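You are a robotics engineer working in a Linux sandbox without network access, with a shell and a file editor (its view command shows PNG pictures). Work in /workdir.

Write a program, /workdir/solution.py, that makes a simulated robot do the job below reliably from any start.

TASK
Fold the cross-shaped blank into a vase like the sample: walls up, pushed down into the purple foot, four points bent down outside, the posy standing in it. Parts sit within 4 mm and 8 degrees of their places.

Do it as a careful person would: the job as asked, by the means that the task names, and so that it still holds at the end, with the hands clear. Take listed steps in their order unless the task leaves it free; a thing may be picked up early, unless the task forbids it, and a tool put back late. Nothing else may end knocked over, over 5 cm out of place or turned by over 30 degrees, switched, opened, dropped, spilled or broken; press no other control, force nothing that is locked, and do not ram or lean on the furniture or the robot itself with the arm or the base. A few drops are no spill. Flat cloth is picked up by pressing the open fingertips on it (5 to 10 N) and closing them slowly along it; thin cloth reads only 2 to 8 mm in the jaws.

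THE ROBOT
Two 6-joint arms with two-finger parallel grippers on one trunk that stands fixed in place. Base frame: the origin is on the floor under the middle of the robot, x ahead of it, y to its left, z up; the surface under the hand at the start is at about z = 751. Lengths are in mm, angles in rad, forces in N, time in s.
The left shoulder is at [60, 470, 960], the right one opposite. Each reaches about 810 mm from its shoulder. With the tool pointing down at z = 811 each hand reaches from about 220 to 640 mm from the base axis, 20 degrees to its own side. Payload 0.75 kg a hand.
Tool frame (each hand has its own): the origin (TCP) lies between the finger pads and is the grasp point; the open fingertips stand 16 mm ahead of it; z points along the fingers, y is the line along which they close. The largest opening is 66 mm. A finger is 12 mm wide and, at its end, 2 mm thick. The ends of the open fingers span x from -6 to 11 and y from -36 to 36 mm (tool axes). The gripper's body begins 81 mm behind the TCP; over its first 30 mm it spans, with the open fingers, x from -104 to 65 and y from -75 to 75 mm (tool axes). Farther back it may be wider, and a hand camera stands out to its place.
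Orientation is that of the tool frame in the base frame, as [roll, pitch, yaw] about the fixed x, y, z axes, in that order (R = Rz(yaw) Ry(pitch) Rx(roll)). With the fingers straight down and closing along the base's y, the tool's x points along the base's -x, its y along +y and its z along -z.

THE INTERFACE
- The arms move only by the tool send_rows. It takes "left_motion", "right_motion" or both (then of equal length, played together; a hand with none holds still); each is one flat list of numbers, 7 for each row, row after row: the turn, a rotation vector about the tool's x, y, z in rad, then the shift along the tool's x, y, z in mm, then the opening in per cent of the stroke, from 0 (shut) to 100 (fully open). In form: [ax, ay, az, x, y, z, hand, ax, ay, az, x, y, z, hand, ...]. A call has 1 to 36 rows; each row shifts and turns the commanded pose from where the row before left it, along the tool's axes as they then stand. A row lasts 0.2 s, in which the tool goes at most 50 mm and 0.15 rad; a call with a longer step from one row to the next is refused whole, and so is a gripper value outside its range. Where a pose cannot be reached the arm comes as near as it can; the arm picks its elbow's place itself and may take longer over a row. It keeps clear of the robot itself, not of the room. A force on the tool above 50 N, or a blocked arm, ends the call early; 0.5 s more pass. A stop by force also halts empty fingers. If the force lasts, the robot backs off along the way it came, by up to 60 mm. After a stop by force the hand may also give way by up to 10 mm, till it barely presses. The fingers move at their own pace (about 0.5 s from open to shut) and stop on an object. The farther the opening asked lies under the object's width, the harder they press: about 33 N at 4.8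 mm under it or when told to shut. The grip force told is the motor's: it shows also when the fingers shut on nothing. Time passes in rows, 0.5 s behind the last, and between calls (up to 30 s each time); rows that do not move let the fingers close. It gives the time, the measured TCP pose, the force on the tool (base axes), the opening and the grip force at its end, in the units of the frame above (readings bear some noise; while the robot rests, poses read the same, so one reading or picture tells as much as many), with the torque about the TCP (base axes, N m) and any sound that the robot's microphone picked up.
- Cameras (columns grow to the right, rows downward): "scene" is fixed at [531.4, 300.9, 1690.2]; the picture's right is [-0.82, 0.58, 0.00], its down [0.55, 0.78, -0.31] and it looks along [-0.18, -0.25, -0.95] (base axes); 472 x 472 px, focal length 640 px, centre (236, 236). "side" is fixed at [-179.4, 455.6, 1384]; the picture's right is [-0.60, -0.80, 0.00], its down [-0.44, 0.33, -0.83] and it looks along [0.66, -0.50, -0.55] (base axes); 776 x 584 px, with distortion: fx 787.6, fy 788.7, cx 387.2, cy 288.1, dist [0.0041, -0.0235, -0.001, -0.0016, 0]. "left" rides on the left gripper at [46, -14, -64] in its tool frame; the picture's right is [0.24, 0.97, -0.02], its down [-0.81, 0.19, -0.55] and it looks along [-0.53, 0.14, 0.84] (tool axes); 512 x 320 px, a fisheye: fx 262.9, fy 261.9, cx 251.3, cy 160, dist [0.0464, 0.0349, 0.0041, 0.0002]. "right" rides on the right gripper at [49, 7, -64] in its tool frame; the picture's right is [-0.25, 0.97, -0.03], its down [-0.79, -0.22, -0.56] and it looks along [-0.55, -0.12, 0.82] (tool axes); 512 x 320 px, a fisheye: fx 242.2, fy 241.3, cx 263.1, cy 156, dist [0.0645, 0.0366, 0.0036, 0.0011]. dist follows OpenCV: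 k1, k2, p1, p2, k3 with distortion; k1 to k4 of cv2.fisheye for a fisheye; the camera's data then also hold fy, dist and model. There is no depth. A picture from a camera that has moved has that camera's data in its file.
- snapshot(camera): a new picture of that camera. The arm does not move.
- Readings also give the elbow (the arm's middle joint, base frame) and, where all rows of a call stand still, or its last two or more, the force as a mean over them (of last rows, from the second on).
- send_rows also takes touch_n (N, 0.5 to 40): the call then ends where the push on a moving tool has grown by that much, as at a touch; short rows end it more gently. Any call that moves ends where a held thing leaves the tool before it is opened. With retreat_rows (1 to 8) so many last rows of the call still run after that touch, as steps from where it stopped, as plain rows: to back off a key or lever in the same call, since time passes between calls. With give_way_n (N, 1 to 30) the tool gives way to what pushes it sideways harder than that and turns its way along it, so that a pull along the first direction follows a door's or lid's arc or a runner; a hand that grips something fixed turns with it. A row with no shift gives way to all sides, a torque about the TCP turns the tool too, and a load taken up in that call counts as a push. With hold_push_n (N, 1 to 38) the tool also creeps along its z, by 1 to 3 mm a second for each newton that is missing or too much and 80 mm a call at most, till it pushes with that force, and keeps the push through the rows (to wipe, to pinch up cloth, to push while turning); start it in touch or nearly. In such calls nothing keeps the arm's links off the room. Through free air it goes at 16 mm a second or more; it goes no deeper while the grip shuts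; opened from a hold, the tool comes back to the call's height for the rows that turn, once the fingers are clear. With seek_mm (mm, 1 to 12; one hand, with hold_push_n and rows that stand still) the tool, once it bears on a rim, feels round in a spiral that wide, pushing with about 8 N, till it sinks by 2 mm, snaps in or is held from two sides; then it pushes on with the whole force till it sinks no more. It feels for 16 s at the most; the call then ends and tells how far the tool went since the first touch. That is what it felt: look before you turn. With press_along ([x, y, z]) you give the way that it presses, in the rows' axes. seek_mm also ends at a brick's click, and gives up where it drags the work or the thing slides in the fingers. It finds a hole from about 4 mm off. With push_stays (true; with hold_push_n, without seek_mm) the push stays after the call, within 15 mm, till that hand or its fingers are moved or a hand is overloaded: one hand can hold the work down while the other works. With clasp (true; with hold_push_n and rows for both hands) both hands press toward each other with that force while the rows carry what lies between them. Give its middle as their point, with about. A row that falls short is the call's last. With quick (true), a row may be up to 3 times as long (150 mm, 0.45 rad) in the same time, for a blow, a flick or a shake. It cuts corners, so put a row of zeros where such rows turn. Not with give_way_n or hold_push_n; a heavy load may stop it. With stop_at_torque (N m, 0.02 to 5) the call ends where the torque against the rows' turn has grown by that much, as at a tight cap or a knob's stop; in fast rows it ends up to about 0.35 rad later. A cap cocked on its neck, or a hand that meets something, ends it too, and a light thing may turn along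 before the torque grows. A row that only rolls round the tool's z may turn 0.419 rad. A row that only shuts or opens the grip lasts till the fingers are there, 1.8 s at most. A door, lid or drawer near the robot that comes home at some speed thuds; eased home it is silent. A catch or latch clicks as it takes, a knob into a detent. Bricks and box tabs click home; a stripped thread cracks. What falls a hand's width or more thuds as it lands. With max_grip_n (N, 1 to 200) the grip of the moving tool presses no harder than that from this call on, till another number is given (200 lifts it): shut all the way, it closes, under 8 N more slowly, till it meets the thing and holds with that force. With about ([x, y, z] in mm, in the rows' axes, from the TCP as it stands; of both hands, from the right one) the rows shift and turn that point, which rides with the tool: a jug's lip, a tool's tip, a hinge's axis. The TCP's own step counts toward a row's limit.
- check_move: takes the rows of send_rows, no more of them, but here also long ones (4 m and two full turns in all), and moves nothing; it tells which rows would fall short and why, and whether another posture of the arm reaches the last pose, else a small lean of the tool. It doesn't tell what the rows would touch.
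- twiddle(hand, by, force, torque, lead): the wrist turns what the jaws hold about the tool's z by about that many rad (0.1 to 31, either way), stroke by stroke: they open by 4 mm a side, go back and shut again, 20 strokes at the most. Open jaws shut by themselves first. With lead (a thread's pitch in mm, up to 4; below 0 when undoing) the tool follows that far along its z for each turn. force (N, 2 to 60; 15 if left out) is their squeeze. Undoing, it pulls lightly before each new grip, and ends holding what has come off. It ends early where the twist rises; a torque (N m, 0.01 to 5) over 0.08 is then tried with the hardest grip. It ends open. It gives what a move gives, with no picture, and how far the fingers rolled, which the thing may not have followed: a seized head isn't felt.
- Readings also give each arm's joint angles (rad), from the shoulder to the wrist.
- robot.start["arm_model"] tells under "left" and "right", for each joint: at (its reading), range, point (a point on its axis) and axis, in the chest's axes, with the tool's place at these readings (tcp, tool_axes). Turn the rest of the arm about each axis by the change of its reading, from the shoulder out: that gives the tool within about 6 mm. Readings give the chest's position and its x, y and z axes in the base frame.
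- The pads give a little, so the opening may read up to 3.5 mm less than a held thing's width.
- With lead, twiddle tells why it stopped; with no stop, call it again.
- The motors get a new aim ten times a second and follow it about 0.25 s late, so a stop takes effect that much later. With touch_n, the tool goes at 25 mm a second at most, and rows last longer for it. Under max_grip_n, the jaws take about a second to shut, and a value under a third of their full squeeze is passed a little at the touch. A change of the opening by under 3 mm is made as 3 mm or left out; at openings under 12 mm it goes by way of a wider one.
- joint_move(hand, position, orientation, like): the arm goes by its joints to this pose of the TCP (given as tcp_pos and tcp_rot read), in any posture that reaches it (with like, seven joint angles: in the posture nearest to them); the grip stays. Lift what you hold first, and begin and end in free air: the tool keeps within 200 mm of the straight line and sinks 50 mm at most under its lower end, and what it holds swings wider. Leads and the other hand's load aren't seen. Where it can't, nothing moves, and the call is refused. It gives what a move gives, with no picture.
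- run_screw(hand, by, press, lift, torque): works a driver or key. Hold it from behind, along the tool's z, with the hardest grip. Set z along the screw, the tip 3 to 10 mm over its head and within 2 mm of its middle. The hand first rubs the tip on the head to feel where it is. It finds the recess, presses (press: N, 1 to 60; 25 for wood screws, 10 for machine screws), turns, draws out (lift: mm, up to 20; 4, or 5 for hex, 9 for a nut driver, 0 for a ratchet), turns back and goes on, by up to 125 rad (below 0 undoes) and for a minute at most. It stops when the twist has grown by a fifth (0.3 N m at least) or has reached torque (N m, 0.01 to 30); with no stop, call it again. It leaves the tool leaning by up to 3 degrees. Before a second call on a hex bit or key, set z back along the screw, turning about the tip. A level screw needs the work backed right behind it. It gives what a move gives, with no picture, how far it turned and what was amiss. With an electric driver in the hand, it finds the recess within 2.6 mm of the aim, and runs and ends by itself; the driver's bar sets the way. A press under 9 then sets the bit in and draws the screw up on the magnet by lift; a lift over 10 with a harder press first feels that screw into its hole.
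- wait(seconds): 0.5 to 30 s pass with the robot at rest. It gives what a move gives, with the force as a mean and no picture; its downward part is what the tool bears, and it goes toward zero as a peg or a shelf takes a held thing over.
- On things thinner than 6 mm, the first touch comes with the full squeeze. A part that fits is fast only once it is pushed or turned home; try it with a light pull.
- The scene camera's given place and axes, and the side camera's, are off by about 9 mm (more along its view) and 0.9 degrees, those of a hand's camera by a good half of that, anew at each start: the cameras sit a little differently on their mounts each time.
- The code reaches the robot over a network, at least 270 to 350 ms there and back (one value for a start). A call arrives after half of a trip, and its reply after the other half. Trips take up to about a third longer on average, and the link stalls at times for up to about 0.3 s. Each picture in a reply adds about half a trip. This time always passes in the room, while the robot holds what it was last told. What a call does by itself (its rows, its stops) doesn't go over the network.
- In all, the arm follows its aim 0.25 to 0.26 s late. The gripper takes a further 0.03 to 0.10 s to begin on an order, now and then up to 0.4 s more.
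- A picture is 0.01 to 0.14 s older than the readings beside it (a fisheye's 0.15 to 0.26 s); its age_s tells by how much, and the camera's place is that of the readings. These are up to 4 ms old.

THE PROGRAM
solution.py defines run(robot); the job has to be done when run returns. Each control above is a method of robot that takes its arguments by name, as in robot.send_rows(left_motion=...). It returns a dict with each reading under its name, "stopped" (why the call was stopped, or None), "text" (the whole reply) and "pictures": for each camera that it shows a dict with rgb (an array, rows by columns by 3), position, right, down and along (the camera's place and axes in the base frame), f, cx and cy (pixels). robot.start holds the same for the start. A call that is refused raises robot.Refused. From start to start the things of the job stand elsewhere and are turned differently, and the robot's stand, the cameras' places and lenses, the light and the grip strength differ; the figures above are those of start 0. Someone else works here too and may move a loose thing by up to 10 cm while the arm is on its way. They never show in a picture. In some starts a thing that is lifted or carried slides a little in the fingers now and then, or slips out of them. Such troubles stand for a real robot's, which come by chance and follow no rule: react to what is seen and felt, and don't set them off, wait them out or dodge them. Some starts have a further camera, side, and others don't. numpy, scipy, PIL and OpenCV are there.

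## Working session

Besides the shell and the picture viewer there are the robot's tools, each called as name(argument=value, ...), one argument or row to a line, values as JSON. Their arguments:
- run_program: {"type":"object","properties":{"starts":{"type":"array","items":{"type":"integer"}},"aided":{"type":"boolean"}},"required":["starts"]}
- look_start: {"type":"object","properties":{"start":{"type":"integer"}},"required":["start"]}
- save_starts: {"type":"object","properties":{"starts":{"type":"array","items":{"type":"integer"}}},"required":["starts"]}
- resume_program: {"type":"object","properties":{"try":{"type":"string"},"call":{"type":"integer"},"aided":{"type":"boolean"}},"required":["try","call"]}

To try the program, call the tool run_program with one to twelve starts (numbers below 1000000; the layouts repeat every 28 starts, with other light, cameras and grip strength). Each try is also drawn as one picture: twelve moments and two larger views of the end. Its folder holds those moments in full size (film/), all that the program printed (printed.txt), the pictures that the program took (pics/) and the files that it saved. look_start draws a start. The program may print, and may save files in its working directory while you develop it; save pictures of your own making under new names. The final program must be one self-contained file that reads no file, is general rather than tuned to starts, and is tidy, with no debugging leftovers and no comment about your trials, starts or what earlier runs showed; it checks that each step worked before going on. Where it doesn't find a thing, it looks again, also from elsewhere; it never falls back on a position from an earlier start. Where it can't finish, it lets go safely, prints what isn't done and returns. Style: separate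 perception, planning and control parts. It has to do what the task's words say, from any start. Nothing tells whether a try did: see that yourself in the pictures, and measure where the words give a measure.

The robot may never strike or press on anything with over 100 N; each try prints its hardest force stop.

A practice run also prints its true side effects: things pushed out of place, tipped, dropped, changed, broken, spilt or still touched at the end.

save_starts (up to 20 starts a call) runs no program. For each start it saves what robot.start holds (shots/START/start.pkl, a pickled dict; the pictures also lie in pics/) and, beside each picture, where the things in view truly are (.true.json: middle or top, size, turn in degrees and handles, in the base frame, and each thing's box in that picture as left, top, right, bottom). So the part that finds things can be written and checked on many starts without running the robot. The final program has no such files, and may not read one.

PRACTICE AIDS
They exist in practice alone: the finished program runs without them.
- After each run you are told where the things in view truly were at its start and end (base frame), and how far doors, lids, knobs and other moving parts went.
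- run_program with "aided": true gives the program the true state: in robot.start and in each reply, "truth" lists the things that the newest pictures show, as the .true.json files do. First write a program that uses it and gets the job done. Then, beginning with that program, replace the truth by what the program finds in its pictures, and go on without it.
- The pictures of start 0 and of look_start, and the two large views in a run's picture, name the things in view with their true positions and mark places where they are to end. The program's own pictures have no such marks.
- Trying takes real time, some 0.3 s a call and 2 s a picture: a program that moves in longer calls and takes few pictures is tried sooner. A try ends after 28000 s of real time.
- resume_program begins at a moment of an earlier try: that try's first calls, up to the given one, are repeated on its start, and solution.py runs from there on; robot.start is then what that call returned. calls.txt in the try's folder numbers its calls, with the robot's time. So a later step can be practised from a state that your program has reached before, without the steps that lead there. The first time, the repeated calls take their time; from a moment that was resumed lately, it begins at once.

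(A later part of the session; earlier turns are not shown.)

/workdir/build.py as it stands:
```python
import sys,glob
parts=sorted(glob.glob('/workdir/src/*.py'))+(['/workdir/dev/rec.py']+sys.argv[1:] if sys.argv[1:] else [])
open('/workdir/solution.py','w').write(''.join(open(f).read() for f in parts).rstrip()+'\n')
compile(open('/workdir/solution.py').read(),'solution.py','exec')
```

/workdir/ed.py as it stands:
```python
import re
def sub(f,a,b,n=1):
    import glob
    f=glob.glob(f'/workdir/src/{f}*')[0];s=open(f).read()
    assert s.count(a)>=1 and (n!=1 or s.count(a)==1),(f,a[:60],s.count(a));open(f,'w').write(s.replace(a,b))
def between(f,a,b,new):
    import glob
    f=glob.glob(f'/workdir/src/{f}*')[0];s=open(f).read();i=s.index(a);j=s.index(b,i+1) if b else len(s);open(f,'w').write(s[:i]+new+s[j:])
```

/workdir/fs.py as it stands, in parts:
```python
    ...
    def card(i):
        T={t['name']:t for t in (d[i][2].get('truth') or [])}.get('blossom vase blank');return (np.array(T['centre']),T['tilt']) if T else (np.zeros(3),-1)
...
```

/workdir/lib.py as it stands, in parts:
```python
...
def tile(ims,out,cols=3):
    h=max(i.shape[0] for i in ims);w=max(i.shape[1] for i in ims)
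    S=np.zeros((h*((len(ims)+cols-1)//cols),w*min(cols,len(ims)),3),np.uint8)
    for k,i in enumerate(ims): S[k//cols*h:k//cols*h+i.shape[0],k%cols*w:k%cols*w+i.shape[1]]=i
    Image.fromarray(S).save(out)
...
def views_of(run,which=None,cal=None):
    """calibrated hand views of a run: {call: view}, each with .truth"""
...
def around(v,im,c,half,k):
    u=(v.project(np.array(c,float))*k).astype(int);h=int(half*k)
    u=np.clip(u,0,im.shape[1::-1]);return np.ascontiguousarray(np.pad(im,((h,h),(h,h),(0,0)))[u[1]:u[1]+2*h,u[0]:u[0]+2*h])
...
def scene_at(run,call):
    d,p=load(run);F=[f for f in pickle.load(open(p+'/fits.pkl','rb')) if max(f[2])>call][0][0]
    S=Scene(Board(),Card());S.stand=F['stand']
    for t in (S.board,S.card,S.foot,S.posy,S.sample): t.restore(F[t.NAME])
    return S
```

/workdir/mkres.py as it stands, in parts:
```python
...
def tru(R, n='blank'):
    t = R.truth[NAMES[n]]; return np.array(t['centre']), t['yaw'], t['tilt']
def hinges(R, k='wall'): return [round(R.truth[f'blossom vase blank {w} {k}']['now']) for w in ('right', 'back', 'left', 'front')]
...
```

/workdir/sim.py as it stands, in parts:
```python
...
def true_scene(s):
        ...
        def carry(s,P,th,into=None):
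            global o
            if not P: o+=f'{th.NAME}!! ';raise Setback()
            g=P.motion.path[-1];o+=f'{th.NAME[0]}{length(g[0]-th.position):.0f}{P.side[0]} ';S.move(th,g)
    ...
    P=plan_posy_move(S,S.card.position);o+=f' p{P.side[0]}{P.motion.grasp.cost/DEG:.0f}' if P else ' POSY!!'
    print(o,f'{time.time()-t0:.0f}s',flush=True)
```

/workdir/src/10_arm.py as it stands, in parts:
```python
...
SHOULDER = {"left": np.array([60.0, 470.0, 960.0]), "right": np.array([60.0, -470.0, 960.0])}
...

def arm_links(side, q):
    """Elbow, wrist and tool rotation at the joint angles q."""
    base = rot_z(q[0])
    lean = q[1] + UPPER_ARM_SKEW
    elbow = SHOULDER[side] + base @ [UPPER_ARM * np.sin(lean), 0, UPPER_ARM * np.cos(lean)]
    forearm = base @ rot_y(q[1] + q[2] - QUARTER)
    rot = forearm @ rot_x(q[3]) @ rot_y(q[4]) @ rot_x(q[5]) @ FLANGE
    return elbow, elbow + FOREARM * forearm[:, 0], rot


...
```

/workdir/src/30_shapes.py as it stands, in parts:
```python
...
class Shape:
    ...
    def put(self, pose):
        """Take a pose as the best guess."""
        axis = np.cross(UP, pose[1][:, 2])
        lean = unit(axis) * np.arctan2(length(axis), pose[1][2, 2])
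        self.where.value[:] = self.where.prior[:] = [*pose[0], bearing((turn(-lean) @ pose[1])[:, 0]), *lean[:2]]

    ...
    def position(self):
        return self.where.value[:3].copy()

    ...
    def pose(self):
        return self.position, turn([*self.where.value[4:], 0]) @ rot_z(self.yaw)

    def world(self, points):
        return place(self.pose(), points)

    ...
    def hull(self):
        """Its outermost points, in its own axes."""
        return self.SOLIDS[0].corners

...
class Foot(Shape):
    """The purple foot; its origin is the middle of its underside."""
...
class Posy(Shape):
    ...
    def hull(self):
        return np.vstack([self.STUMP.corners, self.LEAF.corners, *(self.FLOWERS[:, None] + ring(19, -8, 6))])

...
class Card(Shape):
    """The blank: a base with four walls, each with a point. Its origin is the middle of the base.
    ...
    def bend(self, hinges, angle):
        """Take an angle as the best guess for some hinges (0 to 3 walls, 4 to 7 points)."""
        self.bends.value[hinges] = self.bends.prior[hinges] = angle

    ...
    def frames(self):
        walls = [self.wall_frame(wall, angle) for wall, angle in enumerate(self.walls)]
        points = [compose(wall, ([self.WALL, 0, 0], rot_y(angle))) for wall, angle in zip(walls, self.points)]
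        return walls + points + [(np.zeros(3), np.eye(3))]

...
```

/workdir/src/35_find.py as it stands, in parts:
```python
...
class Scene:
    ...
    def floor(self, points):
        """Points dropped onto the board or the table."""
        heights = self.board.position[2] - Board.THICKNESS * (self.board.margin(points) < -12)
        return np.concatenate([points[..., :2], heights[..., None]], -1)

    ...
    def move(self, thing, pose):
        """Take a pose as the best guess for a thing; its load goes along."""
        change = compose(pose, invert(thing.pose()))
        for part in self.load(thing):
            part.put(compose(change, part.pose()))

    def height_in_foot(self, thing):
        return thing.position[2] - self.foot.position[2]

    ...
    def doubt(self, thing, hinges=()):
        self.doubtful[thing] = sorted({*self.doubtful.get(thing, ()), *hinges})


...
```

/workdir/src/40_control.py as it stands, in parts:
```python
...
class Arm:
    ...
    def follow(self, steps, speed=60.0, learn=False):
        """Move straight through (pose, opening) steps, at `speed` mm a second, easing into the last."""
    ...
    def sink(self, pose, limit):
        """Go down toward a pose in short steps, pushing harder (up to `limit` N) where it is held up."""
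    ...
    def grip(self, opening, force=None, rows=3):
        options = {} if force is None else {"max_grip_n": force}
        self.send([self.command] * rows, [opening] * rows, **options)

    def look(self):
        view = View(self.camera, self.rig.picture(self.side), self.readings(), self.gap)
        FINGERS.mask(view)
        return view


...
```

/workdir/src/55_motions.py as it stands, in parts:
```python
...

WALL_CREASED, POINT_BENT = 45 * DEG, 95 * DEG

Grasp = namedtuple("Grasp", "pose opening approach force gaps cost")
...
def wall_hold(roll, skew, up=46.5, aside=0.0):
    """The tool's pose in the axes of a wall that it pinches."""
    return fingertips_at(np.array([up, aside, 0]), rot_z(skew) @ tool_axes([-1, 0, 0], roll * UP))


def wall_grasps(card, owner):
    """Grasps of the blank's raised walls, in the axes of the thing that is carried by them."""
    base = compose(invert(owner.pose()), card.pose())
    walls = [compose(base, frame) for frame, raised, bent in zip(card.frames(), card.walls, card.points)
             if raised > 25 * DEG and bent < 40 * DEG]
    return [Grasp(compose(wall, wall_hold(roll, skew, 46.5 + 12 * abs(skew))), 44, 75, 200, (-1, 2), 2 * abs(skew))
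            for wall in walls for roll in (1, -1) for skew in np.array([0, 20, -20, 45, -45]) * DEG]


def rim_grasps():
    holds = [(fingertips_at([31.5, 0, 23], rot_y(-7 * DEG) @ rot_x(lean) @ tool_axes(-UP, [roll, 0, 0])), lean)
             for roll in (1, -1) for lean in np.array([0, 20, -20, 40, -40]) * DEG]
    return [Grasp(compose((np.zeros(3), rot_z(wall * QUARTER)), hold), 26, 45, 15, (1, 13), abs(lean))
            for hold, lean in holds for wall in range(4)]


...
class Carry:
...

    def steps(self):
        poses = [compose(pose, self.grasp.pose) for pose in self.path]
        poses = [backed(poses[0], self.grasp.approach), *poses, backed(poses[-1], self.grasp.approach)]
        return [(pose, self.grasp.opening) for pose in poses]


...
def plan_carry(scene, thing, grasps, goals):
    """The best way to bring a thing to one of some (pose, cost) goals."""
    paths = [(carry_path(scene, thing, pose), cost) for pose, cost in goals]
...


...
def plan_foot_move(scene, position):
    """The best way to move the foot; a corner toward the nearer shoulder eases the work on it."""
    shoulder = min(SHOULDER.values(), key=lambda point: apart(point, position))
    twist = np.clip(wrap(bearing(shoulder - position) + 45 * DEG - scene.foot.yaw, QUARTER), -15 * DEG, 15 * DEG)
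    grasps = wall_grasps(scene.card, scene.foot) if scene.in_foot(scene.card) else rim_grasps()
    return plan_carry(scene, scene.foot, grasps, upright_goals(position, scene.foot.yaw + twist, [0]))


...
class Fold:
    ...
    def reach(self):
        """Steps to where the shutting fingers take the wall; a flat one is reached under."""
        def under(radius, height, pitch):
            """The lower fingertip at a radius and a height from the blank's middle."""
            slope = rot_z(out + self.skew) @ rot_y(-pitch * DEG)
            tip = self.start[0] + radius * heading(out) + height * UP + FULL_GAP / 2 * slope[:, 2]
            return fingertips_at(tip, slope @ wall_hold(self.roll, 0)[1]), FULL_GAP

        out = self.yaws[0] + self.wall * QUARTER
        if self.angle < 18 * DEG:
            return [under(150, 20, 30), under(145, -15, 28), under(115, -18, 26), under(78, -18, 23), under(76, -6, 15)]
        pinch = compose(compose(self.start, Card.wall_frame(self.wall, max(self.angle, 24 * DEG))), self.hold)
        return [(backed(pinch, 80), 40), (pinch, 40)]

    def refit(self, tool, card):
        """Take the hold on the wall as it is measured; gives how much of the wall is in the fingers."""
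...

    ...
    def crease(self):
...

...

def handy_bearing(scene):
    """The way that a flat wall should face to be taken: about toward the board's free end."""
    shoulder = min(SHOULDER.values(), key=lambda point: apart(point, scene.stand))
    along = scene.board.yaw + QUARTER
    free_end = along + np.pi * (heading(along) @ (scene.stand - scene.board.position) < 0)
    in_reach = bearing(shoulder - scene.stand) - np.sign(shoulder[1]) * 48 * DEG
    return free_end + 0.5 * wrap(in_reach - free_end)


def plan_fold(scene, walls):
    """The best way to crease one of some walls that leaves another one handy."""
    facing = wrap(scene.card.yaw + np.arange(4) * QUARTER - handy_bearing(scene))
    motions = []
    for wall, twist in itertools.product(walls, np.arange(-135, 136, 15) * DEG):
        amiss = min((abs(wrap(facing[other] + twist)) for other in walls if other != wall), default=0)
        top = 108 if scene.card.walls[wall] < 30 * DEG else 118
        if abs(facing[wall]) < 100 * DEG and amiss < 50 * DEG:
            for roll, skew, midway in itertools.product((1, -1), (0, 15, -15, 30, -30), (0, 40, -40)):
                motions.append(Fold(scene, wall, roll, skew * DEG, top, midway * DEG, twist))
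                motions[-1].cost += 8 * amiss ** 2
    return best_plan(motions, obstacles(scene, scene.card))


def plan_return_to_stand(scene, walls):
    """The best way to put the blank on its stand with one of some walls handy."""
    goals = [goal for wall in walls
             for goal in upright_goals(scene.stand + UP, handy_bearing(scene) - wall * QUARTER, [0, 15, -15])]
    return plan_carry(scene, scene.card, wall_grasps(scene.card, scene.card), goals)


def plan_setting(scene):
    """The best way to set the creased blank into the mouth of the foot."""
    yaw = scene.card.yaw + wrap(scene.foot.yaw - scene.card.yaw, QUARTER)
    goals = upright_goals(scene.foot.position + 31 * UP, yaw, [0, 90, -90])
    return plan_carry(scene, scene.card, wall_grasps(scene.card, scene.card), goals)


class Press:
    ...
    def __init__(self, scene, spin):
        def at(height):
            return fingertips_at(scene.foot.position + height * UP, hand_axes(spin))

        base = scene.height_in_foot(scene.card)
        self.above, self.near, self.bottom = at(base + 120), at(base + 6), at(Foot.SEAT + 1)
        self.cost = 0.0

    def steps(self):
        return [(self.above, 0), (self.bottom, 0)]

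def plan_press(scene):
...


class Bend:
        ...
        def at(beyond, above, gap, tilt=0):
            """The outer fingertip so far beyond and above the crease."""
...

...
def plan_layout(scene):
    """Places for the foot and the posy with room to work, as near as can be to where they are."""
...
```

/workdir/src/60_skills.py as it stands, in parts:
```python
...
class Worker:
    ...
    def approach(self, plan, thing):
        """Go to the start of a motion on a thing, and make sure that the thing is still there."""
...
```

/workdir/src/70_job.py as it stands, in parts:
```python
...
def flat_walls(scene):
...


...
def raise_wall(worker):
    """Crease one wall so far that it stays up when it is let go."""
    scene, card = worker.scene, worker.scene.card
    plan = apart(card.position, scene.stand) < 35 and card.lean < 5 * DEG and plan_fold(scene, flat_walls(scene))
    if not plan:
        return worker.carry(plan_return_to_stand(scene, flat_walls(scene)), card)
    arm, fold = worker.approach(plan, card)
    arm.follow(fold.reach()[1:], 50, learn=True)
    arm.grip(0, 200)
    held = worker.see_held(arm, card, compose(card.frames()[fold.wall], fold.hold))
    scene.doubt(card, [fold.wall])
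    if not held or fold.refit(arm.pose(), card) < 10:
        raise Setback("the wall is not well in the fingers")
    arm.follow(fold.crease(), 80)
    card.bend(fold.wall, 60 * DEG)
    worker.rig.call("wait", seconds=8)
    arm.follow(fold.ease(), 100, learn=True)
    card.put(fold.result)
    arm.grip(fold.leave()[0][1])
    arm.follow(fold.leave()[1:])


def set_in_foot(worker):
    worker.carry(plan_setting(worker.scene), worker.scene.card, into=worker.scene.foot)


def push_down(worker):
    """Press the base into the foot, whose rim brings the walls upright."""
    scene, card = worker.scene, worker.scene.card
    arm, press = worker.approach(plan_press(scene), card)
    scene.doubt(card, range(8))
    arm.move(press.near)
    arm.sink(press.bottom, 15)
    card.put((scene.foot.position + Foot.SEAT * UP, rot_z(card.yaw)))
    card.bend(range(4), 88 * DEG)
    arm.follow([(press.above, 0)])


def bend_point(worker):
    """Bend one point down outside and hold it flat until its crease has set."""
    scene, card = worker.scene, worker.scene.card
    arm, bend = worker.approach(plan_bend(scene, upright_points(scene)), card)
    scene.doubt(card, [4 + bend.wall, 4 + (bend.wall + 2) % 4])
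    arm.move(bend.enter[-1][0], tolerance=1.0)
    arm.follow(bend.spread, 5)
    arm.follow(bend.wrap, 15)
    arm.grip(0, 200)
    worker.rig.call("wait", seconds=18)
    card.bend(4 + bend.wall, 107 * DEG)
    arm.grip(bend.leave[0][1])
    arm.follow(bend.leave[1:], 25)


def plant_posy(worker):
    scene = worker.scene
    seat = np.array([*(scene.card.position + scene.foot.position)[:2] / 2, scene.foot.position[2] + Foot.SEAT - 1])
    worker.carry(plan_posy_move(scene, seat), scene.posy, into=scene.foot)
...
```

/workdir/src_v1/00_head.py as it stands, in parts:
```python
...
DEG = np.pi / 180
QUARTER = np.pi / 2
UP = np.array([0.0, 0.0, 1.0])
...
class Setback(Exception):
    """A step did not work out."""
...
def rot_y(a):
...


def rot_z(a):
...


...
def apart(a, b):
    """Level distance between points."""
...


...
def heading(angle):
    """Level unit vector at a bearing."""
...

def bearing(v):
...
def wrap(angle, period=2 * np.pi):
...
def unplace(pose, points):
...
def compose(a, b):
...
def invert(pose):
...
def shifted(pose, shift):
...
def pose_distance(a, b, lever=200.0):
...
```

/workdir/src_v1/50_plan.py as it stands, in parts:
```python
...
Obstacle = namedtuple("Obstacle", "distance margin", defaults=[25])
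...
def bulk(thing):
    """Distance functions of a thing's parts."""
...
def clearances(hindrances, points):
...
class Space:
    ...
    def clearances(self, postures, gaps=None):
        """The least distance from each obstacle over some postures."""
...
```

```bash
cd /workdir; python tr.py 026_start6 222:233 cFwo; python tr.py 026_start8 234:242 cFwo; python tr.py 026_start11 295:304 cFwo; cat dev/x1.py dev/x2.py
```

```text
222 sr2 tip[329 -39 785] g0 F[-3 -7 10] c[326 -40 785] y-46 t0 w[67 70 67 67] o[-10 0 -14 0]
223 sr2 tip[329 -39 785] g0 F[-3 -5 10] c[326 -40 785] y-46 t0 w[68 72 68 70] o[-13 0 -17 0]
224 sr2 tip[329 -39 785] g0 F[3 3 15] c[327 -39 785] y-46 t0 w[69 74 69 70] o[-15 0 -20 0]
225 sr2 tip[329 -39 784] g0 F[1 0 15] c[327 -39 783] y-46 t0 w[77 82 79 74] o[-34 -3 -41 -6]
226 sr2 tip[325 -45 770] g0 F[2 3 4] c[324 -42 768] y-46 t2 w[86 88 90 88] o[-37 -13 -45 -16]
227 sr2 tip[326 -41 765] g0 F[-8 -10 9] c[327 -38 761] y-47 t0 w[88 89 90 88] o[-36 -2 -38 -16]
228 sr2 tip[328 -40 765] g0 F[-7 -10 12] c[328 -37 761] y-47 t0 w[88 89 90 88] o[-36 -2 -38 -16]
229 sr2 tip[328 -39 765] g0 F[4 6 14] c[329 -36 761] y-47 t0 w[88 89 90 88] o[-37 -2 -38 -16]
230 sr2 tip[328 -40 765] g0 F[5 8 6] c[329 -36 761] y-47 t0 w[88 89 90 88] o[-37 -2 -38 -16]
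231 sr2 tip[328 -40 765] g0 F[6 11 8] c[329 -37 761] y-47 t1 w[88 89 90 88] o[-37 -2 -38 -16]
232 sr15 tip[330 -40 908] g0 F[2 2 -5] c[330 -36 904] y-46 t0 w[87 89 90 88] o[-33 -2 -38 -16]
234 sr2 tip[331 -11 785] g0 F[3 7 11] c[327 -18 783] y-151 t1 w[68 76 69 69] o[-12 0 -7 0]
235 sr2 tip[331 -11 785] g0 F[-5 -8 10] c[327 -19 783] y-151 t1 w[68 76 69 69] o[-12 0 -10 0]
236 sr2 tip[331 -11 785] g0 F[3 6 15] c[327 -18 783] y-151 t1 w[68 76 71 71] o[-14 0 -15 0]
237 sr2 tip[325 -22 766] g0 F[1 1 5] c[325 -27 760] y-151 t0 w[89 89 89 88] o[-23 -5 -37 -16]
238 sr2 tip[330 -15 764] g0 F[-6 -11 16] c[328 -22 759] y-151 t0 w[92 89 88 88] o[-37 -5 -38 -16]
239 sr2 tip[331 -13 764] g0 F[-3 -7 18] c[328 -22 759] y-151 t0 w[92 89 88 88] o[-38 -5 -37 -16]
240 sr2 tip[331 -13 764] g0 F[-2 -4 19] c[328 -21 759] y-151 t0 w[92 89 88 88] o[-38 -5 -36 -16]
241 sr15 tip[329 -11 910] g0 F[1 1 -5] c[328 -21 760] y-151 t0 w[90 89 88 88] o[-17 -5 -19 -16]
295 sr2 tip[326 -110 778] g0 F[-6 -10 14] c[319 -107 777] y-3 t0 w[72 68 71 68] o[0 -16 0 -15]
296 sr2 tip[326 -109 778] g0 F[1 1 18] c[319 -107 777] y-3 t0 w[72 68 72 68] o[0 -17 0 -16]
297 sr2 tip[326 -109 778] g0 F[2 2 21] c[319 -107 776] y-3 t0 w[72 69 74 69] o[0 -20 0 -21]
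298 sr2 tip[325 -110 777] g0 F[1 1 20] c[318 -107 775] y-3 t0 w[73 75 81 76] o[-3 -33 0 -36]
299 sr2 tip[322 -115 764] g0 F[-3 -4 5] c[318 -108 761] y-3 t4 w[88 89 88 87] o[-23 -51 0 -39]
300 sr2 tip[320 -117 756] g0 F[0 -3 17] c[312 -110 753] y-3 t1 w[88 90 89 88] o[-23 -50 -2 -38]
301 sr2 tip[323 -112 755] g0 F[-8 -11 22] c[313 -107 753] y-3 t1 w[88 91 89 88] o[-23 -50 -3 -44]
302 sr2 tip[323 -112 756] g0 F[4 4 10] c[314 -107 754] y-3 t1 w[88 90 89 87] o[-23 -48 -2 -43]
303 sr16 tip[326 -108 902] g0 F[0 -1 -6] c[314 -106 754] y-4 t1 w[88 90 89 87] o[-23 -25 -1 -22]
def trial(W, R):
    S = W.scene; arm = W.rig.arms['left']; home = arm.pose()
    roll = 1 if home[1][2, 1] > 0 else -1
    off = np.array([-3.6, -1.2, 0.8])
    def setup():
        c, y, t = tru(R); out0 = bearing(-home[1][:, 2]); out = out0 + wrap(y * DEG - out0, QUARTER)
        hold = wall_hold(roll, 0)
        def under(radius, height, pitch, gap=FULL_GAP, side=0):
            slope = rot_z(out) @ rot_y(-pitch * DEG)
            tip = c + off + radius * heading(out) + height * UP + gap / 2 * slope[:, 2] + side * slope[:, 1]
            return fingertips_at(tip, slope @ hold[1]), gap
        def say():
            p, y2, t = tru(R); lo = unplace((c + off, rot_z(out)), place(arm.pose(), FINGERTIP - [0, roll * arm.gap / 2, 0]))
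            return f'({lo[0]:.0f},{lo[2]:.0f},g{arm.gap:.0f}){(c - p) @ heading(out):.0f}/{t}'
        return under, say, c
    def back(under, c0, c):
        d = (c0 - tru(R)[0]) * [1, 1, 0]
        f = lambda *a: (shifted(under(*a)[0], d), under(*a)[1])
        arm.follow([f(70, 25, 15, 0)], 25); arm.follow([f(72, 0, 15, 66), f(90, -14, 20, 66)], 200); arm.follow([f(145, -15, 28)], 50)
    c0 = tru(R)[0]
    for name in ('fine', 'same', 'fast', 'openlift', 'fast2'):
        under, say, c = setup(); o = [name]
        if name == 'fine': arm.follow([under(145, -15, 28)], 50)
        arm.follow([under(145, -15, 28), under(115, -18, 25), under(70, -18, 22)], 50, learn=True); o.append(say())
        close = [under(70, -3, 20), under(70, 10, 18, 50), under(70, 18, 15, 14)]
        if name == 'fine':
            for s in in_between([under(70, -18, 22)] + close, 5)[1:]: arm.follow([s], 50); o.append(say())
        if name == 'same': arm.follow(close, 25)
        if name == 'fast': arm.follow([under(70, 0, 15, 66), under(70, 25, 15, 0)], 200)
        if name == 'openlift': arm.follow([under(78, -7, 15)], 25); o.append(say())
        if name == 'fast2': arm.follow([under(70, -7, 15)], 25); o.append(say())
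        o.append(say()); arm.grip(0, 200); o.append(say()); print(*o); back(under, c0, c)
def trial(W, R):
    arm = W.rig.arms['right']; home = arm.pose(); z0 = tru(R, 'foot')[0][2]
    def say(): return f"h{arm.pose()[0][2] - home[0][2]:.0f},g{arm.gap:.0f}:f{tru(R, 'foot')[0][2] - z0:.0f},c{tru(R)[0][2] - tru(R, 'foot')[0][2] + 18.5:.0f},{hinges(R)}".replace(' ', '')
    def up(h): arm.follow([(shifted(home, h * UP), arm.opening)], 30)
    o = []; up(4); o.append(say())
    for g in (14, 20, 26, 32, 38, 44):
        arm.grip(g); o.append(say())
        if tru(R, 'foot')[0][2] < z0 + 1: break
    up(8); o.append(say()); up(14); o.append(say()); arm.grip(0); o.append(say()); up(25); o.append(say())
    print(*o); up(120)
    S = W.scene; S.foot.put((tru(R, 'foot')[0] - [1, 1, 17.5], S.foot.pose()[1]))
    for spin in (-45,):
        home = shifted(fingertips_at(S.foot.position, rot_z(spin * DEG) @ home[1]), 0); o = []
        up(150); arm.move(shifted(home, 42 * UP))
        for h in (32, 28, 24, 18, 12, 4): arm.sink(shifted(home, h * UP), 15); o.append(say())
        up(150); o.append(say()); print(*o)
```

```bash
cd /workdir && python - <<'E'
from lib import *
V=views_of('026_start20',range(226,232))
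ims=[]
for i,v in V.items():
    print(i,v.camera.name)
    im=cv2.resize((255*(v.raw/255)**.55).astype(np.uint8),None,fx=4,fy=4,interpolation=cv2.INTER_CUBIC)
    ims.append(around(v,im,[455,200,950],75,4) if v.gap is None else cv2.resize((255*(v.raw/255)**.55).astype(np.uint8),None,fx=1.2,fy=1.2))
tile(ims,'v/a.png',2)
E
```

```text
226 left
229 left
230 scene
231 side
```

View /workdir/v/a.png

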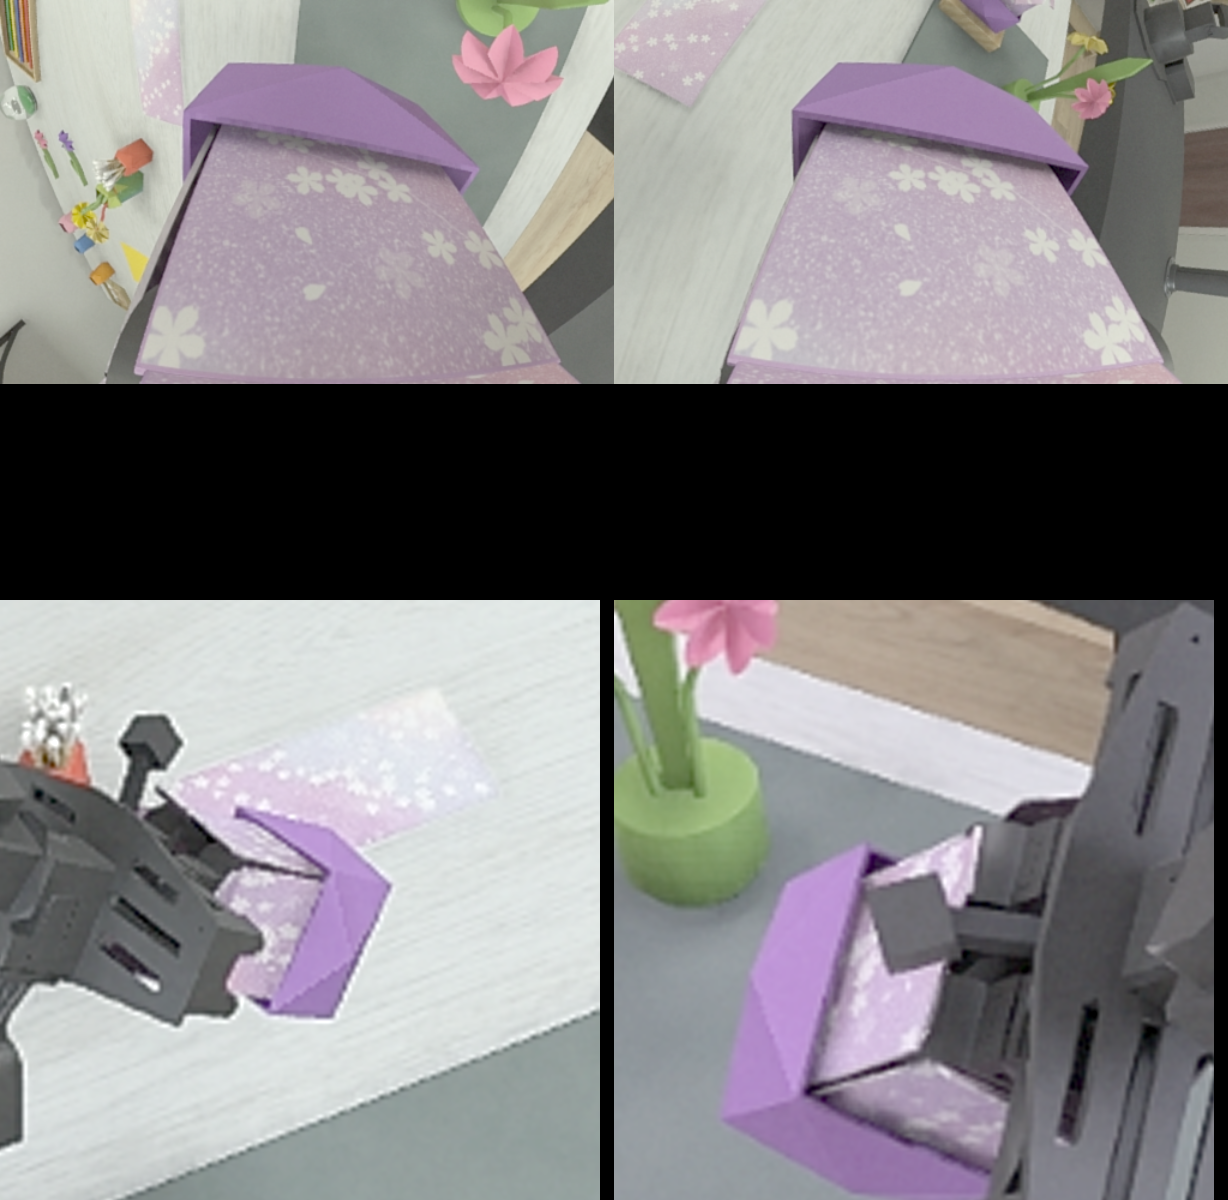

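```bash
cd /workdir && cat > dev/x3.py <<'E'
def trial(W, R):
    arm = min(W.rig.arms.values(), key=lambda a: a.pose()[0][2]); home = arm.pose(); z0 = tru(R, 'foot')[0][2]
    def say(): return f"h{arm.pose()[0][2] - home[0][2]:.0f},g{arm.gap:.0f},N{W.rig.reading[arm.side + '_grip_force']:.0f}:f{tru(R, 'foot')[0][2] - z0:.0f},c{tru(R)[0][2] - tru(R, 'foot')[0][2] + 18.5:.0f},{hinges(R)}{hinges(R, 'point')}".replace(' ', '')
    def up(h): arm.follow([(shifted(home, h * UP), arm.opening)], 30)
    print(say())
    for h in (8, 14, 22, 32):
        up(h); print(say()); arm.grip(14); print(' open', say()); arm.grip(0); print(' shut', say())
    up(45); print(say())
E
python mkres.py 026_start20 222 dev/x3.py; sed -n '221,225p' runs/026_start20/calls.txt | cut -c1-120
```

```text
221 555.1 s send_rows
222 556.4 s send_rows
223 560.3 s send_rows
224 563.0 s send_rows
225 569.4 s send_rows
```

resume_program(
  try="026_start20",
  call=222,
  aided=true,
)

```text
start 20: the program ran to its end; ended at 602 s after 18 calls; force stops 0; side effects: none; picture: runs/027_start20/film.png
truly, at the start (base frame, mm): purple vase foot middle [445.0, 176.0, 781.0], turned -159.0 degrees; blossom vase blank middle [341.0, 290.0, 793.0], turned -69.0 degrees; paper posy middle [331.0, -18.0, 849.0], turned -62.0 degrees; sample vase middle [433.0, -98.0, 860.0], turned -84.0 degrees; folding board middle [355.0, 140.0, 774.0], turned -84.0 degrees; blossom vase blank right point middle [380.0, 187.0, 793.0], turned to -0.0 degrees (shut -122.0, open 0.0); blossom vase blank back point middle [445.0, 330.0, 793.0], turned to -0.0 degrees (shut -122.0, open 0.0); blossom vase blank back wall middle [400.0, 313.0, 793.0], turned to -0.1 degrees (shut 90.0, open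 0.0); blossom vase blank left wall middle [319.0, 349.0, 793.0], turned to -0.2 degrees (shut 90.0, open 0.0); blossom vase blank left point middle [301.0, 394.0, 793.0], turned to -0.0 degrees (shut -122.0, open 0.0); blossom vase blank right wall middle [363.0, 231.0, 793.0], turned to -0.2 degrees (shut 90.0, open 0.0); blossom vase blank front point middle [237.0, 251.0, 793.0], turned to -0.0 degrees (shut -122.0, open 0.0); crumpled green paper ball middle [488.0, 444.0, 767.0], turned -34.0 degrees; blossom vase blank front wall middle [282.0, 268.0, 793.0], turned to -0.1 degrees (shut 90.0, open 0.0); beige paper flower middle [681.0, 322.0, 812.0], turned -47.0 degrees; red origami paper middle [526.0, 565.0, 755.0], its own corners [[439.0, 626.0, 755.0], [465.0, 478.0, 758.0], [613.0, 504.0, 755.0], [587.0, 651.0, 758.0]], 100% lying open
truly, at the end (base frame, mm): purple vase foot middle [421.0, 128.0, 781.0], turned -173.0 degrees; blossom vase blank middle [421.0, 127.0, 768.0], turned 7.0 degrees; paper posy middle [331.0, -18.0, 849.0], turned -62.0 degrees; blossom vase blank back wall middle [418.0, 154.0, 804.0], turned to 87.7 degrees (shut 90.0, open 0.0); blossom vase blank left wall middle [395.0, 124.0, 804.0], turned to 89.0 degrees (shut 90.0, open 0.0); blossom vase blank right wall middle [448.0, 130.0, 805.0], turned to 88.2 degrees (shut 90.0, open 0.0); blossom vase blank front wall middle [424.0, 101.0, 805.0], turned to 89.6 degrees (shut 90.0, open 0.0); blossom vase blank back point middle [417.0, 158.0, 852.0], turned to -5.6 degrees (shut -122.0, open 0.0); blossom vase blank left point middle [390.0, 124.0, 852.0], turned to -20.7 degrees (shut -122.0, open 0.0); blossom vase blank right point middle [453.0, 131.0, 852.0],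 turned to -19.9 degrees (shut -122.0, open 0.0); blossom vase blank front point middle [424.0, 96.0, 852.0], turned to -22.9 degrees (shut -122.0, open 0.0); folding board middle [355.0, 140.0, 774.0], turned -84.0 degrees; lilac blossom paper middle [629.0, 113.0, 756.0], its own corners [[657.0, 191.0, 755.0], [673.0, 42.0, 755.0], [673.0, 42.0, 755.0], [657.0, 191.0, 755.0]], 51% lying open; sample vase middle [434.0, -98.0, 860.0], turned -84.0 degrees; cotton swab middle [651.0, 248.0, 795.0], turned -104.0 degrees; cotton swab middle [654.0, 248.0, 795.0], turned 15.0 degrees
truly, parts that move: blossom vase blank right point turns from -122 (shut) to 0 (open) degrees: -0 at the start, -41.1 to -0 on the way, -19.9 at the end; blossom vase blank back point turns from -122 (shut) to 0 (open) degrees: -0 at the start, -5.6 to -0 on the way, -5.6 at the end; blossom vase blank back wall turns from 90 (shut) to 0 (open) degrees: -0.1 at the start, -0.1 to 108.2 on the way, 87.7 at the end; blossom vase blank left wall turns from 90 (shut) to 0 (open) degrees: -0.2 at the start, -1 to 109.1 on the way, 89 at the end; blossom vase blank left point turns from -122 (shut) to 0 (open) degrees: -0 at the start, -37.7 to -0 on the way, -20.7 at the end; blossom vase blank right wall turns from 90 (shut) to 0 (open) degrees: -0.2 at the start, -0.6 to 109.1 on the way, 88.2 at the end; blossom vase blank front point turns from -122 (shut) to 0 (open) degrees: -0 at the start, -27.3 to -0 on the way, -22.9 at the end; blossom vase blank front wall turns from 90 (shut) to 0 (open) degrees: -0.1 at the start, -0.4 to 109.1 on the way, 89.6 at the end
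h0,g0,N19:f0,c4,[89,89,90,88][-40,-6,-38,-23]
h6,g0,N19:f5,c4,[89,89,89,88][-40,-6,-36,-23]
 open h6,g2,N0:f4,c4,[90,89,87,88][-35,-6,-31,-23]
 shut h6,g0,N19:f0,c4,[90,89,87,88][-19,-6,-20,-23]
h8,g0,N19:f0,c4,[90,88,87,89][-19,-6,-20,-23]
 open h8,g4,N0:f0,c6,[90,88,87,89][-19,-6,-20,-23]
 shut h8,g0,N19:f0,c4,[90,88,87,89][-19,-6,-20,-23]
h15,g0,N19:f0,c4,[90,88,87,90][-19,-6,-20,-23]
 open h15,g5,N0:f1,c4,[89,88,87,90][-21,-6,-20,-23]
 shut h16,g0,N19:f0,c4,[90,88,88,90][-20,-6,-20,-23]
h22,g0,N19:f0,c4,[90,88,88,90][-20,-6,-20,-23]
 open h22,g7,N0:f1,c4,[88,88,89,90][-20,-6,-23,-23]
 shut h23,g0,N17:f0,c6,[88,88,89,90][-20,-6,-21,-23]
h39,g0,N17:f0,c6,[88,88,89,90][-20,-6,-21,-23]
```

```bash
cd /workdir && cat > w1.py <<'E'
from lib import *
S=scene_at('026_start16',127);S.card.put((np.array([360,0.8,793]),rot_z(5*DEG)))
print(S.stand,S.card.walls/DEG,handy_bearing(S)/DEG, bearing(SHOULDER['left']-S.stand)/DEG,[apart(S.stand,p) for p in SHOULDER.values()])
from sim import true_scene
for s in [0,1,2,3,4,5,6,7,8,9,10,11,12,13,14,15,16,45,18,19,20,21,22,23,24,25,26,55]:
    S=true_scene(s);print(s,S.stand[:2].round(),[round(apart(S.stand,p)) for p in SHOULDER.values()],round(handy_bearing(S)/DEG),'board',S.board.position[:2].round(),round(S.board.yaw/DEG),unplace(S.board.pose(),S.stand)[:2].round())
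E
python w1.py
```

```text
[356.6   -0.54 793.42] [-0.04 61.52  0.04 -0.74] 3.1332137558652864 122.22497438329083 [np.float64(556.2137552317183), np.float64(555.3088018144288)]
0 [370. 131.] [459, 676] 84 board [354. -21.] -6 [  0. 153.]
1 [351. 160.] [425, 694] 89 board [364.  12.] 3 [ -5. 148.]
2 [534. 181.] [555, 805] 97 board [542.  29.] 4 [  3. 152.]
3 [366.  97.] [482, 644] 84 board [356. -53.] -3 [  2. 150.]
4 [386.  91.] [500, 649] 84 board [373. -60.] -4 [  2. 152.]
5 [384. 112.] [483, 666] 85 board [374. -34.] -4 [ -0. 146.]
6 [331. 143.] [425, 670] 85 board [325. -10.] -1 [  3. 153.]
7 [366.  89.] [489, 637] 83 board [355. -63.] -5 [ -2. 152.]
8 [408. 168.] [461, 727] 89 board [392.  16.] -4 [  5. 153.]
9 [376. 147.] [452, 693] 89 board [377.  -6.] 1 [  2. 153.]
10 [373.  22.] [547, 583] 81 board [ 365. -130.] -4 [ -3. 152.]
11 [373.  82.] [499, 635] 86 board [377. -63.] 2 [  1. 145.]
12 [336. 124.] [443, 655] 88 board [353. -25.] 5 [ -4. 150.]
13 [351. 134.] [444, 670] 86 board [347. -21.] -1 [  1. 155.]
14 [361. 149.] [440, 688] 87 board [362.   1.] -1 [ -4. 148.]
15 [419. 126.] [497, 696] 86 board [401. -19.] -6 [  3. 146.]
16 [348.   3.] [549, 554] 78 board [ 324. -145.] -8 [  3. 150.]
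45 [388. 140.] [465, 693] 86 board [371.  -8.] -5 [  4. 149.]
18 [369. 124.] [464, 670] 86 board [358. -26.] -2 [  6. 150.]
19 [381. 140.] [460, 689] 91 board [395. -11.] 5 [ -1. 152.]
20 [341. 290.] [334, 810] 98 board [355. 140.] 6 [  2. 151.]
21 [390. 102.] [494, 660] 89 board [405. -48.] 4 [ -4. 151.]
22 [394. 211.] [423, 758] 97 board [414.  58.] 9 [  4. 154.]
23 [338. 170.] [409, 698] 91 board [357.  18.] 8 [  2. 153.]
24 [333. 141.] [428, 669] 90 board [352.  -8.] 8 [  2. 150.]
25 [377. 153.] [448, 699] 91 board [387.   1.] 5 [  3. 152.]
26 [361. 165.] [429, 703] 89 board [369.  15.] 2 [ -3. 150.]
55 [381. 153.] [451, 701] 86 board [374.   5.] -5 [ -6. 148.]
```

```bash
cd /workdir && python - <<'E'
from ed import *
between('55','def handy_bearing','def plan_fold','''def handy_bearing(scene):
    """The way that a flat wall should face to be taken: about toward the board's free end."""
    along = scene.board.yaw + QUARTER
    free_end = along + np.pi * (heading(along) @ (scene.stand - scene.board.position) < 0)
    shoulder = nearer_shoulder(scene.stand + 200 * heading(free_end))
    in_reach = bearing(shoulder - scene.stand) - np.sign(shoulder[1]) * 48 * DEG
    return free_end + 0.5 * wrap(in_reach - free_end)


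''')
sub('55','''    shoulder = min(SHOULDER.values(), key=lambda point: apart(point, position))
    twist = np.clip(wrap(bearing(shoulder - position) + 45 * DEG - scene.foot.yaw, QUARTER), -15 * DEG, 15 * DEG)
''','''    corner_first = bearing(nearer_shoulder(position) - position) + 45 * DEG
    twist = np.clip(wrap(corner_first - scene.foot.yaw, QUARTER), -15 * DEG, 15 * DEG)
''')
sub('10','''def arm_links(''','''def nearer_shoulder(point):
    return min(SHOULDER.values(), key=lambda shoulder: apart(shoulder, point))


def arm_links(''')
sub('55','under(145, -15, 28), under(115, -18, 26), under(78, -18, 23), under(76, -6, 15)]','under(145, -15, 30), under(115, -21, 28), under(82, -22, 27), under(78, -6, 15)]')
between('55','        base = scene.height_in_foot(scene.card)\n','    def steps','''        base = scene.height_in_foot(scene.card)
        self.above, self.near, self.bottom = at(base + 120), at(base + 6), at(Foot.SEAT + 3)
        self.eased, self.halfway = at(Foot.SEAT + 13), at(Foot.SEAT + 60)
        self.cost = 0.0

''')
between('70','def push_down','def bend_point','''def push_down(worker):
    """Press the base into the foot, whose rim brings the walls upright."""
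    scene, card = worker.scene, worker.scene.card
    arm, press = worker.approach(plan_press(scene), card)
    scene.doubt(card, range(8))
    arm.move(press.near, tolerance=1.5)
    arm.sink(press.bottom, 28)
    if arm.pose()[0][2] < press.bottom[0][2] + 12:
        card.put((scene.foot.position + Foot.SEAT * UP, rot_z(card.yaw)))
        card.bend(range(4), 88 * DEG)
    shake_off(arm, press)
    arm.follow([(press.above, 0)])


def shake_off(arm, press):
    """The points may cling to the hand: work the fingers close above the board until the foot stays behind."""
    for _ in range(4):
        arm.follow([(press.eased, 0)], 30)
        before = arm.look().maps["purple"]
        for opening in (14, 0):
            arm.grip(opening)
        arm.follow([(press.halfway, 0)], 40)
        after = arm.look().maps["purple"]
        if np.minimum(before, after).sum() <= 0.5 * np.maximum(before, after).sum():
            return
    arm.follow([(press.eased, 0)], 30)
    raise Setback("the vase clings to the hand")


''')
sub('70','''    if not held or fold.refit(arm.pose(), card) < 10:
        raise''','''    if not held or fold.refit(arm.pose(), card) < 10:
        arm.follow(fold.crease()[:1], 30)
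        card.put((scene.stand, rot_z(card.yaw)))
        arm.grip(fold.reach()[-1][1])
        raise''')
E
cat > s2.py <<'E'
from lib import *
from sim import true_scene
for s,dx,dy in eval(sys.argv[1]):
    S=true_scene(s);d=np.array([dx,dy,0.]);t0=time.time()
    for t in (S.board,S.card,S.foot,S.posy,S.sample): t.put(shifted(t.pose(),d))
    S.stand=S.stand+d
    for _ in range(2):
        f,p=plan_layout(S);S.foot.put((f,S.foot.pose()[1]));S.posy.put((p,S.posy.pose()[1]))
    o=f'{s} {dx} {dy} {apart(S.stand,SHOULDER["left"]):.0f}: '
    for _ in range(4):
        P=plan_fold(S,flat_walls(S))
        if not P: o+='NONE';break
        m=P.motion;out=wrap(S.card.yaw+m.wall*QUARTER);S.card.put(m.result);S.card.bend(m.wall,58*DEG)
        o+=f'{P.side[0]}{out/DEG:.0f}r{m.roll}s{m.skew/DEG:.0f}t{m.top}y{np.round((m.yaws[1:]-m.yaws[0])/DEG)} '
    print(o,f'{time.time()-t0:.0f}s',flush=True)
E
export OMP_NUM_THREADS=1; (python s2.py "[(16,0,0),(16,10,-10),(16,15,-25),(10,0,0),(10,12,-12)]" > /tmp/a.txt & python s2.py "[(2,0,0),(2,12,-8),(2,25,-12),(10,20,-20),(0,0,0)]"; wait; cat /tmp/a.txt)
```

```text
2 0 0 555: l157r1s-30t108y[40. 30.] l97r-1s15t108y[ 0. 90.] l97r-1s15t108y[ 0. 90.] l97r-1s15t108y[0. 0.]  7s
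2 12 -8 570: l157r1s-30t108y[40. 30.] l97r-1s15t108y[ 0. 90.] l97r-1s15t108y[ 0. 90.] l97r-1s15t108y[0. 0.]  7s
2 25 -12 583: l157r-1s-30t108y[40. 30.] l97r-1s15t108y[-40.  90.] l97r-1s15t108y[-40.  90.] l97r-1s15t108y[-40.   0.]  7s
10 20 -20 574: l107r-1s30t108y[-40.  45.] l62r-1s15t108y[  0. 105.] l77r-1s15t108y[ 0. 90.] l77r-1s15t108y[-40.   0.]  6s
0 0 0 459: l99r-1s0t108y[ 0. 75.] l84r-1s0t108y[ 0. 90.] l84r-1s0t108y[ 0. 90.] l84r-1s0t108y[0. 0.]  6s
16 0 0 549: l81r-1s0t108y[-40.  90.] l81r-1s0t108y[-40.  90.] l81r-1s0t108y[-40.  90.] l81r-1s0t108y[-40.   0.]  8s
16 10 -10 562: l81r-1s0t108y[-40.  90.] l81r-1s0t108y[-40.  90.] l81r-1s0t108y[-40.  90.] l81r-1s0t108y[-40.   0.]  8s
16 15 -25 578: l81r-1s15t108y[-40.  90.] l81r-1s15t108y[-40.  90.] l81r-1s15t108y[-40.  90.] l81r-1s15t108y[-40.   0.]  8s
10 0 0 547: l107r-1s-30t108y[40. 60.] l77r-1s0t108y[-40.  90.] l77r-1s0t108y[-40.  90.] l77r-1s15t108y[0. 0.]  7s
10 12 -12 563: l107r-1s-30t108y[40. 60.] l77r-1s0t108y[-40.  90.] l77r-1s0t108y[-40.  90.] l77r-1s15t108y[0. 0.]  7s
```

```bash
cd /workdir && python - <<'E'
from ed import *
sub('55','WALL_CREASED, POINT_BENT = 45 * DEG, 95 * DEG','WALL_RAISED, WALL_CREASED, POINT_BENT = 25 * DEG, 45 * DEG, 95 * DEG')
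between('55','def wall_grasps','def rim_grasps','''def wall_grasps(card, owner):
    """Grasps of the blank's walls (the raised ones, if any), in the axes of the thing that they carry."""
    base, flat = compose(invert(owner.pose()), card.pose()), card.walls.max() < WALL_RAISED
    walls = [compose(base, frame) for frame, raised, bent in zip(card.frames(), card.walls, card.points)
             if flat or raised > WALL_RAISED and bent < 40 * DEG]
    return [Grasp(compose(wall, wall_hold(roll, skew, 46.5 + 12 * abs(skew))),
                  30 if flat else 44, 75, 200, (-1, 2), 2 * abs(skew))
            for wall in walls for roll in (1, -1) for skew in np.array([0, 20, -20, 45, -45]) * DEG]


''')
between('55','def plan_return_to_stand','def plan_setting','''def plan_return_to_stand(scene, walls):
    """The best way to put the blank on its stand anew with one of some walls handy; a flat one comes aslant."""
    card, goals = scene.card, []
    slant = 12 * DEG * (card.walls.max() < WALL_RAISED)
    for wall, twist in itertools.product(walls, np.array([0, 15, -15, 30, -30]) * DEG):
        goal = (scene.stand + (1 + Card.HALF * slant) * UP,
                rot_z(handy_bearing(scene) + twist) @ rot_y(-slant) @ rot_z(-wall * QUARTER))
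        if pose_distance(goal, card.pose(), 40) > 8:
            goals.append((goal, abs(twist) + pose_distance(goal, card.pose(), 100) / 400))
    return plan_carry(scene, card, wall_grasps(card, card), goals)


''')
between('70','def set_in_foot','def push_down','''def set_in_foot(worker):
    """Set the creased blank into the foot; if it lies awkwardly, on the stand first."""
    scene = worker.scene
    if plan := plan_setting(scene):
        worker.carry(plan, scene.card, into=scene.foot)
    else:
        worker.carry(plan_return_to_stand(scene, range(4)), scene.card)


''')
E
cat > s3.py <<'E'
from lib import *
from sim import true_scene
rng=np.random.default_rng(int(sys.argv[1]))
for s in (3,0,6,11,20,22,9,14):
    S=true_scene(s)
    for _ in range(2):
        f,p=plan_layout(S);S.foot.put((f,S.foot.pose()[1]));S.posy.put((p,S.posy.pose()[1]))
    t0=time.time();b=handy_bearing(S)+rng.uniform(-.6,.6)
    S.card.put((S.stand-24*heading(b)+UP,rot_z(b)@rot_y(-13*DEG)));o=f'{s} flat {bool(plan_return_to_stand(S,range(4)))} '
    S.card.bend(range(4),60*DEG)
    for k in range(3):
        while True:
            b=rng.uniform(0,6.28);c=S.floor((S.stand if k%2 else S.foot.position)-70*heading(b))
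            S.card.put((c+22*UP,rot_z(b)@rot_y(-60*DEG)))
            if clearances([Obstacle(p) for t in (S.foot,S.posy,S.sample) for p in bulk(t)],S.card.world(S.card.hull())).min()>0: break
        o+=f'| {b/DEG:.0f} '+('set' if plan_setting(S) else 'stand' if plan_return_to_stand(S,range(4)) else 'NONE')
    print(o,f'{time.time()-t0:.0f}s',flush=True)
E
export OMP_NUM_THREADS=1; (python s3.py 1 > /tmp/a.txt & python sim.py 2 27; wait; cat /tmp/a.txt)
```

```text
2: p152r f105r p142r | l157s-30m l97s15 l97s15 l97s15 b343l r ROOM!! r*BEND!!r*BEND!! pr60 8s
27: f39r ROOM!! | l66 l81 l81 l81 b266l r rrrr* pr30 15s
3 flat True | 342 set| 52 set| 341 set 1s
0 flat True | 152 stand| 298 set| 147 stand 4s
6 flat True | 10 NONE| 271 set| 194 set 2s
11 flat False | 284 set| 109 stand| 48 set 5s
20 flat True | 73 NONE| 270 set| 101 NONE 5s
22 flat True | 353 set| 346 set| 261 set 1s
9 flat True | 58 stand| 349 set| 186 set 4s
14 flat False | 224 set| 279 set| 221 set 2s
```

```bash
cd /workdir && python - <<'E'
from lib import *
ims=[cv2.resize(np.array(Image.open(glob.glob(f'shots/{s}/pics/*scene.png')[0]).convert('RGB')),None,fx=1.4,fy=1.4) for s in (2,27)]
tile(ims,'v/a.png',2)
from sim import true_scene
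for s in (2,27):
    S=true_scene(s);print([(t.NAME,t.position.round().tolist()) for t in (S.board,S.card,S.foot,S.posy,S.sample)],S.posy.pose()[1][:,2],plan_layout(S))
E
```

```text
[('board', [542.0, 29.0, 768.0]), ('blank', [534.0, 181.0, 798.0]), ('foot', [499.0, -54.0, 768.0]), ('posy', [487.0, -191.0, 768.0]), ('sample', [610.0, -212.0, 768.0])] [0. 0. 1.] (array([ 495.46, -222.86,  768.  ]), array([598.25, -87.36, 768.  ]))
[('board', [374.0, 5.0, 761.0]), ('blank', [381.0, 153.0, 792.0]), ('foot', [320.0, -67.0, 761.0]), ('posy', [496.0, -47.0, 777.0]), ('sample', [403.0, -244.0, 761.0])] [ 0.95 -0.29  0.09] (array([ 300.48, -101.  ,  761.  ]), array([437.06,  -8.55, 761.  ]))
```

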